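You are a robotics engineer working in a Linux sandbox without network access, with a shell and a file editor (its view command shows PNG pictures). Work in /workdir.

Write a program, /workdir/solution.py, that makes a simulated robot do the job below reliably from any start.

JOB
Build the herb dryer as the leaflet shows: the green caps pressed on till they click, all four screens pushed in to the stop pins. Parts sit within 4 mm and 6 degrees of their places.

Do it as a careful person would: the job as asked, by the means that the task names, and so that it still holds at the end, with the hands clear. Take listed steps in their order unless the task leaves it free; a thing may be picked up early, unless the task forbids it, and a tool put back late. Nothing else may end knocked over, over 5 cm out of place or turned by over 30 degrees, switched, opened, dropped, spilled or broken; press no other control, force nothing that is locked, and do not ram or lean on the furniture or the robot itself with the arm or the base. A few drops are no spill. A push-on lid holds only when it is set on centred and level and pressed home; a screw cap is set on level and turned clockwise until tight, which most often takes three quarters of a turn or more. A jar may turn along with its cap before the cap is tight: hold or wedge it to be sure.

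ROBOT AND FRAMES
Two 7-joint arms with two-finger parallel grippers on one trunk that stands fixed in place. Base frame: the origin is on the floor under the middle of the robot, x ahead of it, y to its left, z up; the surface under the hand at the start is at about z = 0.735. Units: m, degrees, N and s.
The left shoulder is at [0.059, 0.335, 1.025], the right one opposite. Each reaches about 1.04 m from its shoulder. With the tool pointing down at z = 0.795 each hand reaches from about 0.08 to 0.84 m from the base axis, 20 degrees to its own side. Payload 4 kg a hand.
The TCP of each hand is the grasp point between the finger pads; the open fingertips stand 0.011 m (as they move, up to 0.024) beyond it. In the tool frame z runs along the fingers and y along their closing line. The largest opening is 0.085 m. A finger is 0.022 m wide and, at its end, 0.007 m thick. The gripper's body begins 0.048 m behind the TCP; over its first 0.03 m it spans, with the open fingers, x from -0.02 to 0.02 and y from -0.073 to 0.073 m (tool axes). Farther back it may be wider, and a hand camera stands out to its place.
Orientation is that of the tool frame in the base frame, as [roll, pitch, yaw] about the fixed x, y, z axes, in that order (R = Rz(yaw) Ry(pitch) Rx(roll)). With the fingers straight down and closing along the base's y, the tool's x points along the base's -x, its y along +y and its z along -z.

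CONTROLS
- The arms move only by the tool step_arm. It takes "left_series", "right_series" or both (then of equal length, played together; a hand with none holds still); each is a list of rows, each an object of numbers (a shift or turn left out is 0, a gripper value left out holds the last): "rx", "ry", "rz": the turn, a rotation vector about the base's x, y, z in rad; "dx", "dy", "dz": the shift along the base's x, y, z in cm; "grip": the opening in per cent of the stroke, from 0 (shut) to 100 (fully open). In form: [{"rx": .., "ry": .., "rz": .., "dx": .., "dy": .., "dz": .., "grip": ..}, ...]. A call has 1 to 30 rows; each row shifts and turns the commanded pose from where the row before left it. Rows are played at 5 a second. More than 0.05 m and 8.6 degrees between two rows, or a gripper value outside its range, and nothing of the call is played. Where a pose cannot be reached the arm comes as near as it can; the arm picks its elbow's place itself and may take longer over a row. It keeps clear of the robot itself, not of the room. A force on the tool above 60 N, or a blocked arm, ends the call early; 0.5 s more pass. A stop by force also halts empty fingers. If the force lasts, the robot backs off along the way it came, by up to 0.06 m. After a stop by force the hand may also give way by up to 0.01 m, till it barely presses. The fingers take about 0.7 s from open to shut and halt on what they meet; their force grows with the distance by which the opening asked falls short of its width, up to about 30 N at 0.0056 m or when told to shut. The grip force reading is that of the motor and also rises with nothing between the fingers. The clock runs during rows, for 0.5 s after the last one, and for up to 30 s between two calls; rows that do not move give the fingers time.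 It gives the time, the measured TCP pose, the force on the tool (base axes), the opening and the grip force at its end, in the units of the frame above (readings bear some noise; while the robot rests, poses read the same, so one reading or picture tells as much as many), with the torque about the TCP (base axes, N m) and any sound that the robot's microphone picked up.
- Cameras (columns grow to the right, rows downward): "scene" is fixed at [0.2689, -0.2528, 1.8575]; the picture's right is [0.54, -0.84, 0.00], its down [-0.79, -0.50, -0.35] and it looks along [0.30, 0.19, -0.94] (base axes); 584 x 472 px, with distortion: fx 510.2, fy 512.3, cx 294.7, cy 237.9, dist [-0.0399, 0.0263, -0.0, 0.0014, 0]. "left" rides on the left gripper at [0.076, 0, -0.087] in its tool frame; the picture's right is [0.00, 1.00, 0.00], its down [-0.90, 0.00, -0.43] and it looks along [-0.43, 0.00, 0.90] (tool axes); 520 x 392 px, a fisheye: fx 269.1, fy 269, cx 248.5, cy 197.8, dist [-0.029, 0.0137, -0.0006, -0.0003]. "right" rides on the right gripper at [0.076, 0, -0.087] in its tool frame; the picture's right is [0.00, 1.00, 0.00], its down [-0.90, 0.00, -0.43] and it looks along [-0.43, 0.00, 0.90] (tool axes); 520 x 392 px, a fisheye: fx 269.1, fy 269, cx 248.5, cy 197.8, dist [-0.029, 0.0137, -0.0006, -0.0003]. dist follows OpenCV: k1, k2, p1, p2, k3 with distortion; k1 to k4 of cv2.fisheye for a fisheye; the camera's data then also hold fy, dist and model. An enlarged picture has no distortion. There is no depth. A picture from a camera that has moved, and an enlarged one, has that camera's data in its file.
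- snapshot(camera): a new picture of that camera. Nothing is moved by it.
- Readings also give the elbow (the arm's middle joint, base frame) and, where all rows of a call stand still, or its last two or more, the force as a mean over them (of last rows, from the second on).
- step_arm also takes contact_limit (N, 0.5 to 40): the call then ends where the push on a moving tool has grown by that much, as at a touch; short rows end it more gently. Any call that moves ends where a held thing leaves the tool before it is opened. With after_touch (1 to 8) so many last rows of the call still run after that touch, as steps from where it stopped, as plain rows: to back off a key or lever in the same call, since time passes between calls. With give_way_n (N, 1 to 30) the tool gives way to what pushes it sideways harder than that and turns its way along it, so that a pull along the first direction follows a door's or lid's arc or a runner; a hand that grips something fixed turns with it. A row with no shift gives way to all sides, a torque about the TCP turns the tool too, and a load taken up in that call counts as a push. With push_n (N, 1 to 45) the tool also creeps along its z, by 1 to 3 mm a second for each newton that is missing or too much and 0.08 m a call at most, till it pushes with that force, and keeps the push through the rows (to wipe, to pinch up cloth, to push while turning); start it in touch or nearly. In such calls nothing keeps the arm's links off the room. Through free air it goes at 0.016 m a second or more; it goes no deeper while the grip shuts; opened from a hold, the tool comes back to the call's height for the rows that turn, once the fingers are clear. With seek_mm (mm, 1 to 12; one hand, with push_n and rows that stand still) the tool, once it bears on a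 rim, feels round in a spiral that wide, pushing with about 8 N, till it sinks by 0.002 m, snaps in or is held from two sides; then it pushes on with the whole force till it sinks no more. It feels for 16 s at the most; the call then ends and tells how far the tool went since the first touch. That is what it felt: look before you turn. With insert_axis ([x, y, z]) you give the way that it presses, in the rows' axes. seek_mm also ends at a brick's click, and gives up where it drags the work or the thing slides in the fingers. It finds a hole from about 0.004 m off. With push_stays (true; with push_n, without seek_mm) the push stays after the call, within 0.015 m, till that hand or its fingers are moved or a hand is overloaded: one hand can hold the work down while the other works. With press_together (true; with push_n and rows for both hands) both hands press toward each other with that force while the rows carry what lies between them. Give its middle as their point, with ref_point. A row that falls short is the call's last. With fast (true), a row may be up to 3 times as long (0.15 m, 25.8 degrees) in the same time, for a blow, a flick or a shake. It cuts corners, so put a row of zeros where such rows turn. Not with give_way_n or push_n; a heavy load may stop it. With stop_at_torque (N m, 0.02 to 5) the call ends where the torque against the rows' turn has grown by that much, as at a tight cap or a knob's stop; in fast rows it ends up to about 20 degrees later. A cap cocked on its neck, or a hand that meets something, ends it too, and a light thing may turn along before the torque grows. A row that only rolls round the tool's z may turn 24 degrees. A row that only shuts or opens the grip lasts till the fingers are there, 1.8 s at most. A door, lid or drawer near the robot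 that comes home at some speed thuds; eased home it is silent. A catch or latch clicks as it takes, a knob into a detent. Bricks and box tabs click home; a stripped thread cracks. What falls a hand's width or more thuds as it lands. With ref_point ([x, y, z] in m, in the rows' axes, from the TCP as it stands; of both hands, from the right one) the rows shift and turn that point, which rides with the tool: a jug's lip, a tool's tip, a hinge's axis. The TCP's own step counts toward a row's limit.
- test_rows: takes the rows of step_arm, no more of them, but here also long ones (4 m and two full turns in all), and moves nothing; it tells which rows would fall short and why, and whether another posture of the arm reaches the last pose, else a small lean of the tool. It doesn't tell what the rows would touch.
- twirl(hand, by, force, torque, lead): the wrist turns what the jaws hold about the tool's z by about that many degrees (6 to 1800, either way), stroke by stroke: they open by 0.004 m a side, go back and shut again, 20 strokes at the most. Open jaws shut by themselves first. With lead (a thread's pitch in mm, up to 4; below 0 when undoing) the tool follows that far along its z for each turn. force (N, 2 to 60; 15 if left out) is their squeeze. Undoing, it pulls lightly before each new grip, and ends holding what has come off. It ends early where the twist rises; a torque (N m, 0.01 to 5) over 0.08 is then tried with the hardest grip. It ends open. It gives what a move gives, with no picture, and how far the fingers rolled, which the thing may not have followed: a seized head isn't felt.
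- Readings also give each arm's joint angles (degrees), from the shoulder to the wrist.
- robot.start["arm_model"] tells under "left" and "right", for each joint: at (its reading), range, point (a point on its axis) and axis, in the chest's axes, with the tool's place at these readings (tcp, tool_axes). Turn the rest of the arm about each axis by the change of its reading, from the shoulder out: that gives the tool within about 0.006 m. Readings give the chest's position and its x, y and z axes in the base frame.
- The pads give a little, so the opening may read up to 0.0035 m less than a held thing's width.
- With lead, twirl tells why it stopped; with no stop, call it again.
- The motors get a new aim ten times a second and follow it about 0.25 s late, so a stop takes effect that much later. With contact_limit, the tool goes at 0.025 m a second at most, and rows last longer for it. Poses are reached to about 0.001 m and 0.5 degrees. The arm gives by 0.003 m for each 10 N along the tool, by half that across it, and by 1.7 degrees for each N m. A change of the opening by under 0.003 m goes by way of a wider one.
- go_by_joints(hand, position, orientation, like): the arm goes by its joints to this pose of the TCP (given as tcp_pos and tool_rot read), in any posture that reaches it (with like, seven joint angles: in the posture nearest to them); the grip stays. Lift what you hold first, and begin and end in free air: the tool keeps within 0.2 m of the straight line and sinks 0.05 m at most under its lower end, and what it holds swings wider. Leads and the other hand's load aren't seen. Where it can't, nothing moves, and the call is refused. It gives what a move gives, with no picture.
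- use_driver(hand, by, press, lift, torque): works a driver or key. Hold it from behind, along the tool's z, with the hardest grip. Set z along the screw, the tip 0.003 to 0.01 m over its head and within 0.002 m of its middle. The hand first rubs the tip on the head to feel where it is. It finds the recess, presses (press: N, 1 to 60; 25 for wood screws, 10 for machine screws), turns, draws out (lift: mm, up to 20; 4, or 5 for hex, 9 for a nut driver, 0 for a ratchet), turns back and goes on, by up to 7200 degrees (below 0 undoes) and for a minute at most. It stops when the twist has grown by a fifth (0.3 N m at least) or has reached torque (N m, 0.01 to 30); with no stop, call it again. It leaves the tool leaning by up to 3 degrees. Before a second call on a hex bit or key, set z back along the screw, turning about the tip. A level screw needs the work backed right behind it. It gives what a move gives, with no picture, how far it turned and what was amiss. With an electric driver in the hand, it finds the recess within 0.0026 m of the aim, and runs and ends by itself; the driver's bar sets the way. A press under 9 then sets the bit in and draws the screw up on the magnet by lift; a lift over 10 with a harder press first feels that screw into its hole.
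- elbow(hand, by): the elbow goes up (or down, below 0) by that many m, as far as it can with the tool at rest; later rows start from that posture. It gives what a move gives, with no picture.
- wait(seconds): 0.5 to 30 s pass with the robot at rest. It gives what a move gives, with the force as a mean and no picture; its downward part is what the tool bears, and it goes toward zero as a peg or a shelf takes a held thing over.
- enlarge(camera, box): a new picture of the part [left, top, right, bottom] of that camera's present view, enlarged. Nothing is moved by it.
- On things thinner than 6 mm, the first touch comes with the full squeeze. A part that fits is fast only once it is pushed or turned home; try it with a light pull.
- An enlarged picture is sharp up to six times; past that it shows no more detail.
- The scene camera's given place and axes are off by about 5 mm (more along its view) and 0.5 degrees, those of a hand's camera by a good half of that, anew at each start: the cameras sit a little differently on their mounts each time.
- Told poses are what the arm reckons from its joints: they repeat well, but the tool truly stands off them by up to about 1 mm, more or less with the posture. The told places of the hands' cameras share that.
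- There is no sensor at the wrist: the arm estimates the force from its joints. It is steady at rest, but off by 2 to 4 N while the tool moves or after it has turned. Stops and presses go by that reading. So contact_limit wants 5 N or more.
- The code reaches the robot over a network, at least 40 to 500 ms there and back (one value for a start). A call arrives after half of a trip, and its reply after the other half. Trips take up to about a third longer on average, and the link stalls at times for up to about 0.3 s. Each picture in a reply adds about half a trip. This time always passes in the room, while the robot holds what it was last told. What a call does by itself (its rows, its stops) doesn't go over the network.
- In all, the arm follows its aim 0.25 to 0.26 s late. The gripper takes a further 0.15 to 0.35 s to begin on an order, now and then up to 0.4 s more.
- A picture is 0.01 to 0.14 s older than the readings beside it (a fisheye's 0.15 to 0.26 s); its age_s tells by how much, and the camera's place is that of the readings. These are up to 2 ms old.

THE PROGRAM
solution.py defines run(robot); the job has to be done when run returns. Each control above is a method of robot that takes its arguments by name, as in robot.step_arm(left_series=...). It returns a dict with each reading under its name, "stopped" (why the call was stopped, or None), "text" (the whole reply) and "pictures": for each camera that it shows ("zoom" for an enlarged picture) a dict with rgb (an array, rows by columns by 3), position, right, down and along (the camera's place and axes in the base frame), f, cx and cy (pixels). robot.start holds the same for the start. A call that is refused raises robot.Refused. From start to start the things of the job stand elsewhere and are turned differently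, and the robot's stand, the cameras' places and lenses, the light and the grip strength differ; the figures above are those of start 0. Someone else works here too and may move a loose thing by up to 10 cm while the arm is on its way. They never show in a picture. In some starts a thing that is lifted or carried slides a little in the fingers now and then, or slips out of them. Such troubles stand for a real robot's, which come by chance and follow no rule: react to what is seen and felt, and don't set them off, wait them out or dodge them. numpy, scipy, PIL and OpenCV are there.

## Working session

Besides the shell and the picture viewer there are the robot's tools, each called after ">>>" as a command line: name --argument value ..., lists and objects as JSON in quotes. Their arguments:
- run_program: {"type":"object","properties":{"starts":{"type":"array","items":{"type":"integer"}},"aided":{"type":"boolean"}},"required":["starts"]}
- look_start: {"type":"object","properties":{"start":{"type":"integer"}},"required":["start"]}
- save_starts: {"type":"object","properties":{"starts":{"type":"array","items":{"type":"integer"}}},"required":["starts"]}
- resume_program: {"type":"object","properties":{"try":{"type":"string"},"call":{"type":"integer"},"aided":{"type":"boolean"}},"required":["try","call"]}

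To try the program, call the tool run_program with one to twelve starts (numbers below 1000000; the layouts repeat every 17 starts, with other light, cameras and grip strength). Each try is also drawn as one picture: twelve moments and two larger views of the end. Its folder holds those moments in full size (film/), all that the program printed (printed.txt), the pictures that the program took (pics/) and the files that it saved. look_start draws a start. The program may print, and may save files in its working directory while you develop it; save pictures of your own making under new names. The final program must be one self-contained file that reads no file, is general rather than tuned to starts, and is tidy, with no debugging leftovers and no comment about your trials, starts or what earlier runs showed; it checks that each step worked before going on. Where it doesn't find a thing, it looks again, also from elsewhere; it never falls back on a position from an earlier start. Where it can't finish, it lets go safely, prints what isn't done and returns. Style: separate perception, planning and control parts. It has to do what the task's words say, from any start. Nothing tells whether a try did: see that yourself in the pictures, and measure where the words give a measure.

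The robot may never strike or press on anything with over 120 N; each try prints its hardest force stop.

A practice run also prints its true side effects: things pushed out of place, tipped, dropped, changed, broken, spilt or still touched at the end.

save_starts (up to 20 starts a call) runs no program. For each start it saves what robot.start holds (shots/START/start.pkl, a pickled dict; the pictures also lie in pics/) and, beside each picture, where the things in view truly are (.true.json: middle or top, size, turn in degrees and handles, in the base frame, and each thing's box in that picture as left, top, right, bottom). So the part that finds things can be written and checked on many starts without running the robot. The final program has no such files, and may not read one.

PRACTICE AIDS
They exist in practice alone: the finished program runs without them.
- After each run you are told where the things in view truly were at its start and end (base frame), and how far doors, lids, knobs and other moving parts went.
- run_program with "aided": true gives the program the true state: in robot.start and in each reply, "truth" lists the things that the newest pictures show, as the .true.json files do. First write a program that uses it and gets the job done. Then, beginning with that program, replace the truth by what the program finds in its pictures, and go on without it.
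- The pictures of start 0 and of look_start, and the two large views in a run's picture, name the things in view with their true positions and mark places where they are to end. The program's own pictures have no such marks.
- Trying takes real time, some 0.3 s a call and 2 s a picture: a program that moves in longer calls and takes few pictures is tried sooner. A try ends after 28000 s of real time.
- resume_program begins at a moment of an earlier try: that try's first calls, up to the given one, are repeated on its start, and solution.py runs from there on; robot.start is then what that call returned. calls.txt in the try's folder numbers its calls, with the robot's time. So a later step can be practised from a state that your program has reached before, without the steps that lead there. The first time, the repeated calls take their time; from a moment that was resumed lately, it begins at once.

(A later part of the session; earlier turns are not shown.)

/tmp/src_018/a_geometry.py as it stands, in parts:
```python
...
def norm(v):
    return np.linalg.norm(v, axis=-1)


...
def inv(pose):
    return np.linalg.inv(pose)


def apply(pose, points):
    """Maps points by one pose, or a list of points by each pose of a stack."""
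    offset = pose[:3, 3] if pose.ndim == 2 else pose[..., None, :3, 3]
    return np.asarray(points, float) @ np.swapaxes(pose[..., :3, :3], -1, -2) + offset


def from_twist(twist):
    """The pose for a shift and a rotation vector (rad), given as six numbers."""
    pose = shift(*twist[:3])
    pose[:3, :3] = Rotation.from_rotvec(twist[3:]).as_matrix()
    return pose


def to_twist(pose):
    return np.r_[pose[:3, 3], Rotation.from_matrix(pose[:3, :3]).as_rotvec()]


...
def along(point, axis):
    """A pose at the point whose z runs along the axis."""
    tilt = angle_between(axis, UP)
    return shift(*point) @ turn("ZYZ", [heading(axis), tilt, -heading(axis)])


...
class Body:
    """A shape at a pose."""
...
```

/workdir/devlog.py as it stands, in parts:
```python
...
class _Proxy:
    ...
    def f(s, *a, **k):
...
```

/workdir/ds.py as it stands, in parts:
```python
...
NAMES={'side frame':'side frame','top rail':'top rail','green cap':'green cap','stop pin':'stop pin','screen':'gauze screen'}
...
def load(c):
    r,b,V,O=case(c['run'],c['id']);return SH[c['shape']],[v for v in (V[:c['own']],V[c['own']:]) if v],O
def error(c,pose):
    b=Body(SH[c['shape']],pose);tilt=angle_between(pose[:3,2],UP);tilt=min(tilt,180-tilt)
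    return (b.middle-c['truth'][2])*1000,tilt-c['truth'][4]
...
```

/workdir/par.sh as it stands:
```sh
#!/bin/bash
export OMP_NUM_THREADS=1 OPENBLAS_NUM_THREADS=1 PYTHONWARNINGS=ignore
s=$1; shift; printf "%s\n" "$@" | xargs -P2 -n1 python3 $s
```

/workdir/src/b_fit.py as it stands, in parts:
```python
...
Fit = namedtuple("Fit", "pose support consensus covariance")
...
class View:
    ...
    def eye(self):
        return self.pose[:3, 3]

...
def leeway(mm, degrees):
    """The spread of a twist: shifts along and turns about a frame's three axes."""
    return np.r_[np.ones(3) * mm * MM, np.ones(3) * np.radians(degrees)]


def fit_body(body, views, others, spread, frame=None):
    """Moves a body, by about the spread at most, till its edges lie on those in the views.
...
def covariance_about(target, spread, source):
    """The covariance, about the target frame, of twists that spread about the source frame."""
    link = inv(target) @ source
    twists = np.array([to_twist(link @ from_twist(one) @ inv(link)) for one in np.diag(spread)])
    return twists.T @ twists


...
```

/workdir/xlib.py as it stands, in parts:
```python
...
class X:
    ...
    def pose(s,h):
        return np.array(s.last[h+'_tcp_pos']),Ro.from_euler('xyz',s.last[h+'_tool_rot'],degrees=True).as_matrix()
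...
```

```bash
cd /workdir; cat > t33.py <<'E'
from ds import *
R=pickle.load(open('/tmp/h0.pkl','rb'))+pickle.load(open('/tmp/h1.pkl','rb'));f=lambda a:' '.join(f'{x:5.1f}' for x in a)
def choose(H,m,use):
    o=max([H[i] for i in use if i<len(H)] or H[1:],key=lambda h:h[1]);return o if o[1]>H[0][1]+m else H[0]
for side in (True,False):
  for s in NAMES:
    P=[(a,b) for a,b in zip(R[::2],R[1::2]) if a[0]['shape']==s and a[0]['side']==side]
    E=np.array([np.r_[error(a[0],a[3][0][0])] for a,b in P]);sup=[a[3][0][1] for a,b in P]
    print(s,side,len(P),'steady err p90',f(np.percentile(abs(E),90,axis=0)),'max',f(abs(E).max(0)),'support min/p10/med',np.round(np.percentile(sup,[0,10,50]),2))
    for m,use in [(0.02,(1,2,3)),(0.04,(1,2,3)),(0.07,(1,2,3)),(0.04,(2,3)),(0.04,(3,))] if side else [(.04,(1,)),(.1,(1,)),(.2,(1,))]:
        o=[]
        for k in (0,1):
            e=[]
            for p in P:
                ref=p[0][3][0][0];pt=p[0][2];got=choose(p[k][3],m,use)[0];e.append(norm(apply(got@inv(ref),pt)-pt)*1000)
            e=np.array(e);o.append(f'med {np.median(e):.1f} >1.5:{(e>1.5).sum()} >4:{(e>4).sum()}')
        print('    ',m,use,' | '.join(o))
E
python3 t33.py
```

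```text
side frame True 36 steady err p90   0.9   0.8   1.2   0.4 max   1.3   1.5   1.6   0.6 support min/p10/med [0.79 0.84 0.87]
     0.02 (1, 2, 3) med 0.0 >1.5:0 >4:0 | med 0.1 >1.5:1 >4:1
     0.04 (1, 2, 3) med 0.0 >1.5:0 >4:0 | med 0.1 >1.5:1 >4:1
     0.07 (1, 2, 3) med 0.0 >1.5:0 >4:0 | med 0.1 >1.5:1 >4:1
     0.04 (2, 3) med 0.0 >1.5:0 >4:0 | med 0.1 >1.5:1 >4:1
     0.04 (3,) med 0.0 >1.5:0 >4:0 | med 0.1 >1.5:3 >4:2
top rail True 36 steady err p90   0.9   1.5   1.2   0.5 max   1.4   3.0   1.6   1.1 support min/p10/med [0.8  0.83 0.9 ]
     0.02 (1, 2, 3) med 0.0 >1.5:1 >4:0 | med 0.1 >1.5:1 >4:0
     0.04 (1, 2, 3) med 0.0 >1.5:0 >4:0 | med 0.1 >1.5:1 >4:0
     0.07 (1, 2, 3) med 0.0 >1.5:0 >4:0 | med 0.1 >1.5:1 >4:0
     0.04 (2, 3) med 0.0 >1.5:0 >4:0 | med 0.2 >1.5:1 >4:0
     0.04 (3,) med 0.0 >1.5:0 >4:0 | med 0.2 >1.5:1 >4:0
green cap True 36 steady err p90   0.8   1.0   1.7   1.0 max   1.4   1.5   2.3   1.9 support min/p10/med [0.74 0.85 0.92]
     0.02 (1, 2, 3) med 0.2 >1.5:2 >4:1 | med 0.8 >1.5:11 >4:2
     0.04 (1, 2, 3) med 0.0 >1.5:1 >4:1 | med 1.0 >1.5:13 >4:2
     0.07 (1, 2, 3) med 0.0 >1.5:1 >4:1 | med 1.2 >1.5:13 >4:2
     0.04 (2, 3) med 0.0 >1.5:3 >4:1 | med 1.3 >1.5:15 >4:2
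     0.04 (3,) med 0.0 >1.5:0 >4:0 | med 1.1 >1.5:13 >4:2
stop pin True 36 steady err p90   1.4   0.8   1.8   0.6 max   4.0   1.9   2.2   1.2 support min/p10/med [0.62 0.82 0.9 ]
     0.02 (1, 2, 3) med 0.0 >1.5:2 >4:0 | med 0.2 >1.5:5 >4:2
     0.04 (1, 2, 3) med 0.0 >1.5:2 >4:0 | med 0.2 >1.5:6 >4:2
     0.07 (1, 2, 3) med 0.0 >1.5:2 >4:0 | med 0.2 >1.5:7 >4:2
     0.04 (2, 3) med 0.0 >1.5:2 >4:0 | med 0.1 >1.5:7 >4:4
     0.04 (3,) med 0.0 >1.5:2 >4:0 | med 0.1 >1.5:7 >4:4
screen True 36 steady err p90   1.4   0.9   1.4   0.5 max   2.0   1.2   2.3   0.6 support min/p10/med [0.79 0.85 0.9 ]
     0.02 (1, 2, 3) med 0.0 >1.5:0 >4:0 | med 0.1 >1.5:0 >4:0
     0.04 (1, 2, 3) med 0.0 >1.5:0 >4:0 | med 0.1 >1.5:0 >4:0
     0.07 (1, 2, 3) med 0.0 >1.5:0 >4:0 | med 0.1 >1.5:0 >4:0
     0.04 (2, 3) med 0.0 >1.5:0 >4:0 | med 0.1 >1.5:0 >4:0
     0.04 (3,) med 0.0 >1.5:0 >4:0 | med 0.1 >1.5:0 >4:0
side frame False 12 steady err p90   0.7   0.7   1.4   0.5 max   0.7   0.7   1.9   0.7 support min/p10/med [0.81 0.86 0.88]
     0.04 (1,) med 0.0 >1.5:0 >4:0 | med 8.6 >1.5:9 >4:9
     0.1 (1,) med 0.0 >1.5:0 >4:0 | med 9.7 >1.5:9 >4:9
     0.2 (1,) med 0.0 >1.5:0 >4:0 | med 9.1 >1.5:9 >4:9
top rail False 12 steady err p90   0.8   0.9   1.0   0.5 max   1.0   1.3   1.8   0.6 support min/p10/med [0.86 0.9  0.92]
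     0.04 (1,) med 0.0 >1.5:0 >4:0 | med 0.8 >1.5:1 >4:0
     0.1 (1,) med 0.0 >1.5:0 >4:0 | med 0.8 >1.5:1 >4:0
     0.2 (1,) med 0.0 >1.5:0 >4:0 | med 0.8 >1.5:1 >4:0
green cap False 12 steady err p90   0.9   0.7   1.4   0.7 max   1.0   0.9   1.6   0.7 support min/p10/med [0.89 0.97 0.99]
     0.04 (1,) med 0.0 >1.5:1 >4:0 | med 2.1 >1.5:10 >4:0
     0.1 (1,) med 0.0 >1.5:0 >4:0 | med 2.4 >1.5:11 >4:0
     0.2 (1,) med 0.0 >1.5:0 >4:0 | med 2.1 >1.5:10 >4:0
stop pin False 12 steady err p90   0.9   1.6   0.8   0.4 max   1.1   2.1   2.2   0.5 support min/p10/med [0.89 0.9  0.97]
     0.04 (1,) med 0.0 >1.5:0 >4:0 | med 1.8 >1.5:8 >4:2
     0.1 (1,) med 0.0 >1.5:0 >4:0 | med 2.8 >1.5:10 >4:5
     0.2 (1,) med 0.0 >1.5:0 >4:0 | med 2.8 >1.5:10 >4:5
screen False 12 steady err p90   1.5   0.8   1.0   0.5 max   1.8   0.9   1.1   0.6 support min/p10/med [0.84 0.87 0.91]
     0.04 (1,) med 0.0 >1.5:0 >4:0 | med 1.8 >1.5:7 >4:4
     0.1 (1,) med 0.0 >1.5:0 >4:0 | med 1.8 >1.5:7 >4:4
     0.2 (1,) med 0.0 >1.5:0 >4:0 | med 1.8 >1.5:7 >4:4
```

```bash
cd /workdir; cat > t34.py <<'E'
from ds import *
R=pickle.load(open('/tmp/h0.pkl','rb'))+pickle.load(open('/tmp/h1.pkl','rb'));f=lambda a:' '.join(f'{x:5.1f}' for x in a)
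def choose(H,m):
    o=max(H[1:],key=lambda h:h[1]);return o if o[1]>H[0][1]+m else H[0]
for p in zip(R[::2],R[1::2]):
    c=p[0][0];ref=p[0][3][0][0];pt=p[0][2]
    for k in (0,1):
        e=norm(apply(choose(p[k][3],.03)[0]@inv(ref),pt)-pt)*1000
        if c['side'] and e>(1.5,3.5)[k]:
            print(c['run'],c['call'],c['id'],c['shape'],k,f'{e:.1f}','slide',f(p[k][1][[0,2,4]]*(1000,1000,57)))
            for h in p[k][3]: print('     ',f(np.r_[error(c,h[0])]),f'{h[1]:.2f}',[float(x) for x in h[2][0]],h[2][2])
            break
E
python3 t34.py
```

```text
018_start29 92 43 side frame 1 7.9 slide   0.3  -1.5  12.7
       17.4  -0.9  -1.7  11.8 0.49 [0.45, 0.77] 58.4
       15.3  -0.0  -2.0   9.9 0.53 [0.43, 0.68] 12.8
        2.7  -0.7   3.6   4.2 0.68 [0.55, 0.82] 3.0
        0.3  -0.4   5.3   2.9 0.73 [0.69, 0.83] 17.7
018_start27 526 380 green cap 0 3.5 slide   0.0   0.0   0.0
        0.4   0.2  -0.6  -0.0 0.88 [0.98, 0.77] 0.3
        1.6   0.8  -0.6  -1.8 0.84 [0.99, 0.69] 3.1
        0.8   0.5  -0.8   5.0 0.91 [0.98, 0.83] 1.1
        0.6   0.2  -0.5  -1.7 0.87 [1.0, 0.74] 0.1
016_start18 576 306 stop pin 1 4.5 slide   2.2  -2.3  -4.2
        1.5   0.7   0.4   0.8 0.93 [0.94, 0.93] 2.4
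        2.3   0.4   1.2  -0.1 0.92 [0.94, 0.92] 3.5
        1.2   0.4   1.7  -0.4 0.92 [0.93, 0.93] 2.4
        0.8   0.4   0.7   0.6 0.92 [0.93, 0.93] 3.0
018_start30 562 509 green cap 1 4.1 slide   5.5   4.0  -9.0
        1.3  -0.1  -0.6   7.2 0.92 [0.98, 0.88] 4.5
        0.4   0.2  -0.4   2.6 0.94 [1.0, 0.87] 1.0
       11.4   0.4  -4.8   3.9 0.72 [0.46, 0.98] 3.2
        0.8   0.1  -0.3   1.1 0.92 [0.93, 0.91] 0.5
018_start19 340 254 green cap 0 5.2 slide   0.0   0.0   0.0
        0.4   0.0  -1.7  -0.0 0.74 [0.98, 0.51] 3.0
        1.9  -0.1  -2.2   1.9 0.77 [0.99, 0.56] 0.3
        1.8  -0.2  -2.4   5.0 0.81 [0.98, 0.65] 1.0
        1.3  -0.0  -2.0   2.3 0.75 [0.99, 0.51] 0.8
016_start31 578 347 stop pin 0 3.2 slide   0.0   0.0   0.0
        2.0   1.7   1.7   0.6 0.62 [0.82, 0.84] 106.9
        2.5   1.8   1.1   0.5 0.61 [0.83, 0.81] 106.7
        1.5   1.3   1.7   0.8 0.69 [0.82, 0.85] 75.9
        0.5   1.3   0.3   0.5 0.82 [0.82, 0.84] 2.0
018_start19 671 517 stop pin 1 10.5 slide   0.4   0.5  -8.5
       20.1   1.7 -14.3   7.8 -1.43 [0.82, 0.34] 1003.7
        1.7   1.0  -1.3   1.4 0.77 [0.8, 0.76] 4.7
       16.9   0.7  -4.7  10.4 -0.54 [0.77, 0.34] 549.7
       24.7   0.3  -5.6  10.5 -0.33 [0.71, 0.28] 413.0
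018_start43 644 475 stop pin 1 3.5 slide   0.4  -0.6  -9.2
      -13.0  14.1  -0.8   9.5 0.69 [0.57, 0.91] 27.6
        0.0   0.9   1.9   1.6 0.81 [0.77, 0.89] 8.9
      -16.8  17.9   0.8   5.1 0.55 [0.32, 0.91] 33.6
      -12.2  12.4   0.9   8.3 0.67 [0.58, 0.91] 38.3
018_start27 645 444 stop pin 0 2.4 slide   0.0   0.0   0.0
        2.0  -0.6   1.8   0.6 0.85 [0.91, 0.94] 36.2
        3.0  -1.1   1.5   0.1 0.85 [0.92, 0.94] 36.2
        0.4   0.1   0.6   0.4 0.92 [0.9, 0.94] 2.6
        1.3  -0.3   0.6   0.1 0.93 [0.92, 0.94] 1.3
```

```bash
cd /workdir; cat > t35.py <<'E'
"""caches single-outlook fits"""
from ds import *
import dev
k=int(sys.argv[1]);out=[]
for c,slide,pt,_ in pickle.load(open(f'/tmp/h{k}.pkl','rb')):
    if c['shape'] not in ('green cap','stop pin'): continue
    S,OL,O=load(c);tool=c['tool'];b=Body(S,tool@from_twist(slide)@c['hold'])
    H=[b.pose]+[fit_body(b,v,O,leeway((5,1,5),(1,8,1)),tool).pose for v in (OL+[sum(OL,[])] if c['side'] else OL)]
    out.append((c,slide,pt,[o[0].eye for o in OL],[(h,[tuple(fit_body(Body(S,h),v,O,leeway((1.5,1,1.5),(.8,1.2,.8)),tool)) for v in OL]) for h in H]))
pickle.dump(out,open(f'/tmp/c{k}.pkl','wb'))
E
time ./par.sh t35.py 0 1
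cat > t36.py <<'E'
from ds import *
R=pickle.load(open('/tmp/c0.pkl','rb'))+pickle.load(open('/tmp/c1.pkl','rb'));f=lambda a:' '.join(f'{x:4.1f}' for x in a)
spread=leeway((1.5,1,1.5),(.8,1.2,.8))
def fuse(c,pt,eyes,h,fits,nu,depth,tilt):
    frame=c['tool'];fits=[Fit(*x) for x in fits];prior=np.diag(spread**-2);W=[];P=[]
    tw=[to_twist(inv(frame)@x.pose@inv(h)@frame) for x in fits];d=0.3 if c['side'] else .8
    for e,x,t in zip(eyes,fits,tw):
        D=covariance_about(frame,leeway((d,d,depth),(tilt,tilt,.2)),along(pt,e-pt));ev=inv(x.covariance)-prior;dm=inv(np.eye(6)+ev@D);W.append(dm@ev);P.append(dm@inv(x.covariance)@t)
    b=inv(prior/(4 if nu else 1)+sum(W))@sum(P)
    for _ in range(3 if nu else 0): b=inv(np.diag((nu+1)/(nu*spread**2+b**2))+sum(W))@sum(P)
    return frame@from_twist(b)@inv(frame)@h,np.mean([x.support for x in fits])-0.002*sum((t-b)@w@(t-b) for t,w in zip(tw,W))
for s,lead in (('green cap',(0,0,-.009)),('stop pin',(0,0,0))):
  for side in (True,False):
    for nu,depth,tilt in [(0,4,.7),(2,4,.7),(2,8,.7),(2,4,1.5),(2,2,.4)]:
        got=[];E=[]
        for c,slide,pt,eyes,H in R:
            if c['shape']==s and c['side']==side:
                X=[fuse(c,pt,eyes,h,x,nu,depth,tilt) for h,x in H];o=max(X[1:],key=lambda x:x[1]);p=(o if o[1]>X[0][1]+.05 else X[0])[0];got.append(apply(p,lead));E.append(np.r_[error(c,p)])
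        got=np.array(got)*1000;e=norm(got[::2]-got[1::2]);E=abs(np.array(E))
        print(s,side,nu,depth,tilt,'p90',f(np.percentile(E[::2],90,axis=0)),'max',f(E[::2].max(0)),'| slid p90',f(np.percentile(E[1::2],90,axis=0)),f'lead med {np.median(e):.1f} >1.5:{(e>1.5).sum()} >3:{(e>3).sum()}')
E
python3 t36.py
```

```text
green cap True 0 4 0.7 p90  1.3  1.1  1.8  1.0 max  1.9  1.5  2.4  5.0 | slid p90  1.3  1.6  1.7  5.6 lead med 0.4 >1.5:3 >3:0
green cap True 2 4 0.7 p90  1.3  1.1  1.7  1.1 max  1.9  1.6  2.4  4.9 | slid p90  1.3  1.5  1.7  4.9 lead med 0.4 >1.5:2 >3:0
green cap True 2 8 0.7 p90  1.2  1.1  1.7  1.1 max  1.8  1.5  2.5  5.0 | slid p90  1.3  1.5  1.7  4.5 lead med 0.4 >1.5:2 >3:0
green cap True 2 4 1.5 p90  1.4  1.1  1.9  1.4 max  1.9  1.7  2.6  5.0 | slid p90  1.4  1.7  1.7  5.4 lead med 0.4 >1.5:2 >3:0
green cap True 2 2 0.4 p90  1.3  1.2  1.8  1.0 max  1.9  1.7  2.4  4.9 | slid p90  1.3  1.5  1.7  5.3 lead med 0.3 >1.5:2 >3:0
green cap False 0 4 0.7 p90  0.9  0.9  1.5  0.7 max  1.0  1.5  2.9  0.7 | slid p90  1.5  2.0  3.2  5.4 lead med 1.5 >1.5:6 >3:1
green cap False 2 4 0.7 p90  0.9  0.9  1.6  0.7 max  1.0  1.5  2.9  0.7 | slid p90  1.5  2.0  3.2  5.4 lead med 1.6 >1.5:8 >3:0
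green cap False 2 8 0.7 p90  0.9  0.8  1.5  0.7 max  1.0  1.5  2.8  0.7 | slid p90  1.5  2.0  3.1  5.4 lead med 1.6 >1.5:8 >3:0
green cap False 2 4 1.5 p90  0.9  0.9  1.6  0.7 max  1.0  1.5  2.9  0.7 | slid p90  1.5  2.0  3.2  5.8 lead med 1.5 >1.5:7 >3:1
green cap False 2 2 0.4 p90  1.0  1.0  1.7  0.6 max  1.0  1.6  2.9  0.8 | slid p90  1.6  2.0  3.2  5.2 lead med 1.5 >1.5:5 >3:1
stop pin True 0 4 0.7 p90  1.3  0.8  1.8  0.6 max  4.0  1.9  2.2  1.2 | slid p90  1.6  1.0  1.6  1.2 lead med 0.1 >1.5:5 >3:4
stop pin True 2 4 0.7 p90  1.3  0.8  1.8  0.6 max  4.0  2.1  2.4  2.4 | slid p90  1.6  1.2  1.6  1.4 lead med 0.2 >1.5:6 >3:5
stop pin True 2 8 0.7 p90  1.3  0.8  2.0  0.6 max  3.9  2.1  2.6  2.4 | slid p90  1.6  1.2  1.8  1.4 lead med 0.2 >1.5:6 >3:5
stop pin True 2 4 1.5 p90  1.1  0.8  1.9  0.6 max  3.8  2.0  2.5  2.5 | slid p90  2.2  1.4  1.5  1.6 lead med 0.2 >1.5:6 >3:5
stop pin True 2 2 0.4 p90  1.6  0.9  1.4  0.6 max  4.5  1.9  1.9  1.2 | slid p90  1.6  1.1  1.3  0.8 lead med 0.1 >1.5:4 >3:4
stop pin False 0 4 0.7 p90  0.9  1.6  0.8  0.4 max  1.1  2.1  2.2  0.5 | slid p90  1.5  4.0  2.4  1.0 lead med 2.7 >1.5:9 >3:4
stop pin False 2 4 0.7 p90  0.9  1.6  0.8  0.4 max  1.1  2.0  2.3  0.4 | slid p90  1.3  5.1  1.9  0.8 lead med 2.1 >1.5:8 >3:4
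stop pin False 2 8 0.7 p90  0.9  1.6  0.7  0.4 max  1.1  1.9  2.7  0.5 | slid p90  1.3  5.0  2.3  0.9 lead med 2.3 >1.5:8 >3:4
stop pin False 2 4 1.5 p90  1.0  1.9  1.0  0.3 max  1.2  2.3  2.1  0.5 | slid p90  1.4  5.2  2.0  0.9 lead med 2.4 >1.5:8 >3:4
stop pin False 2 2 0.4 p90  1.0  1.8  0.9  0.6 max  1.2  2.3  1.2  0.7 | slid p90  1.8  5.3  1.9  0.6 lead med 1.8 >1.5:6 >3:2
real	3m19.081s
user	6m17.944s
sys	0m3.415s
```

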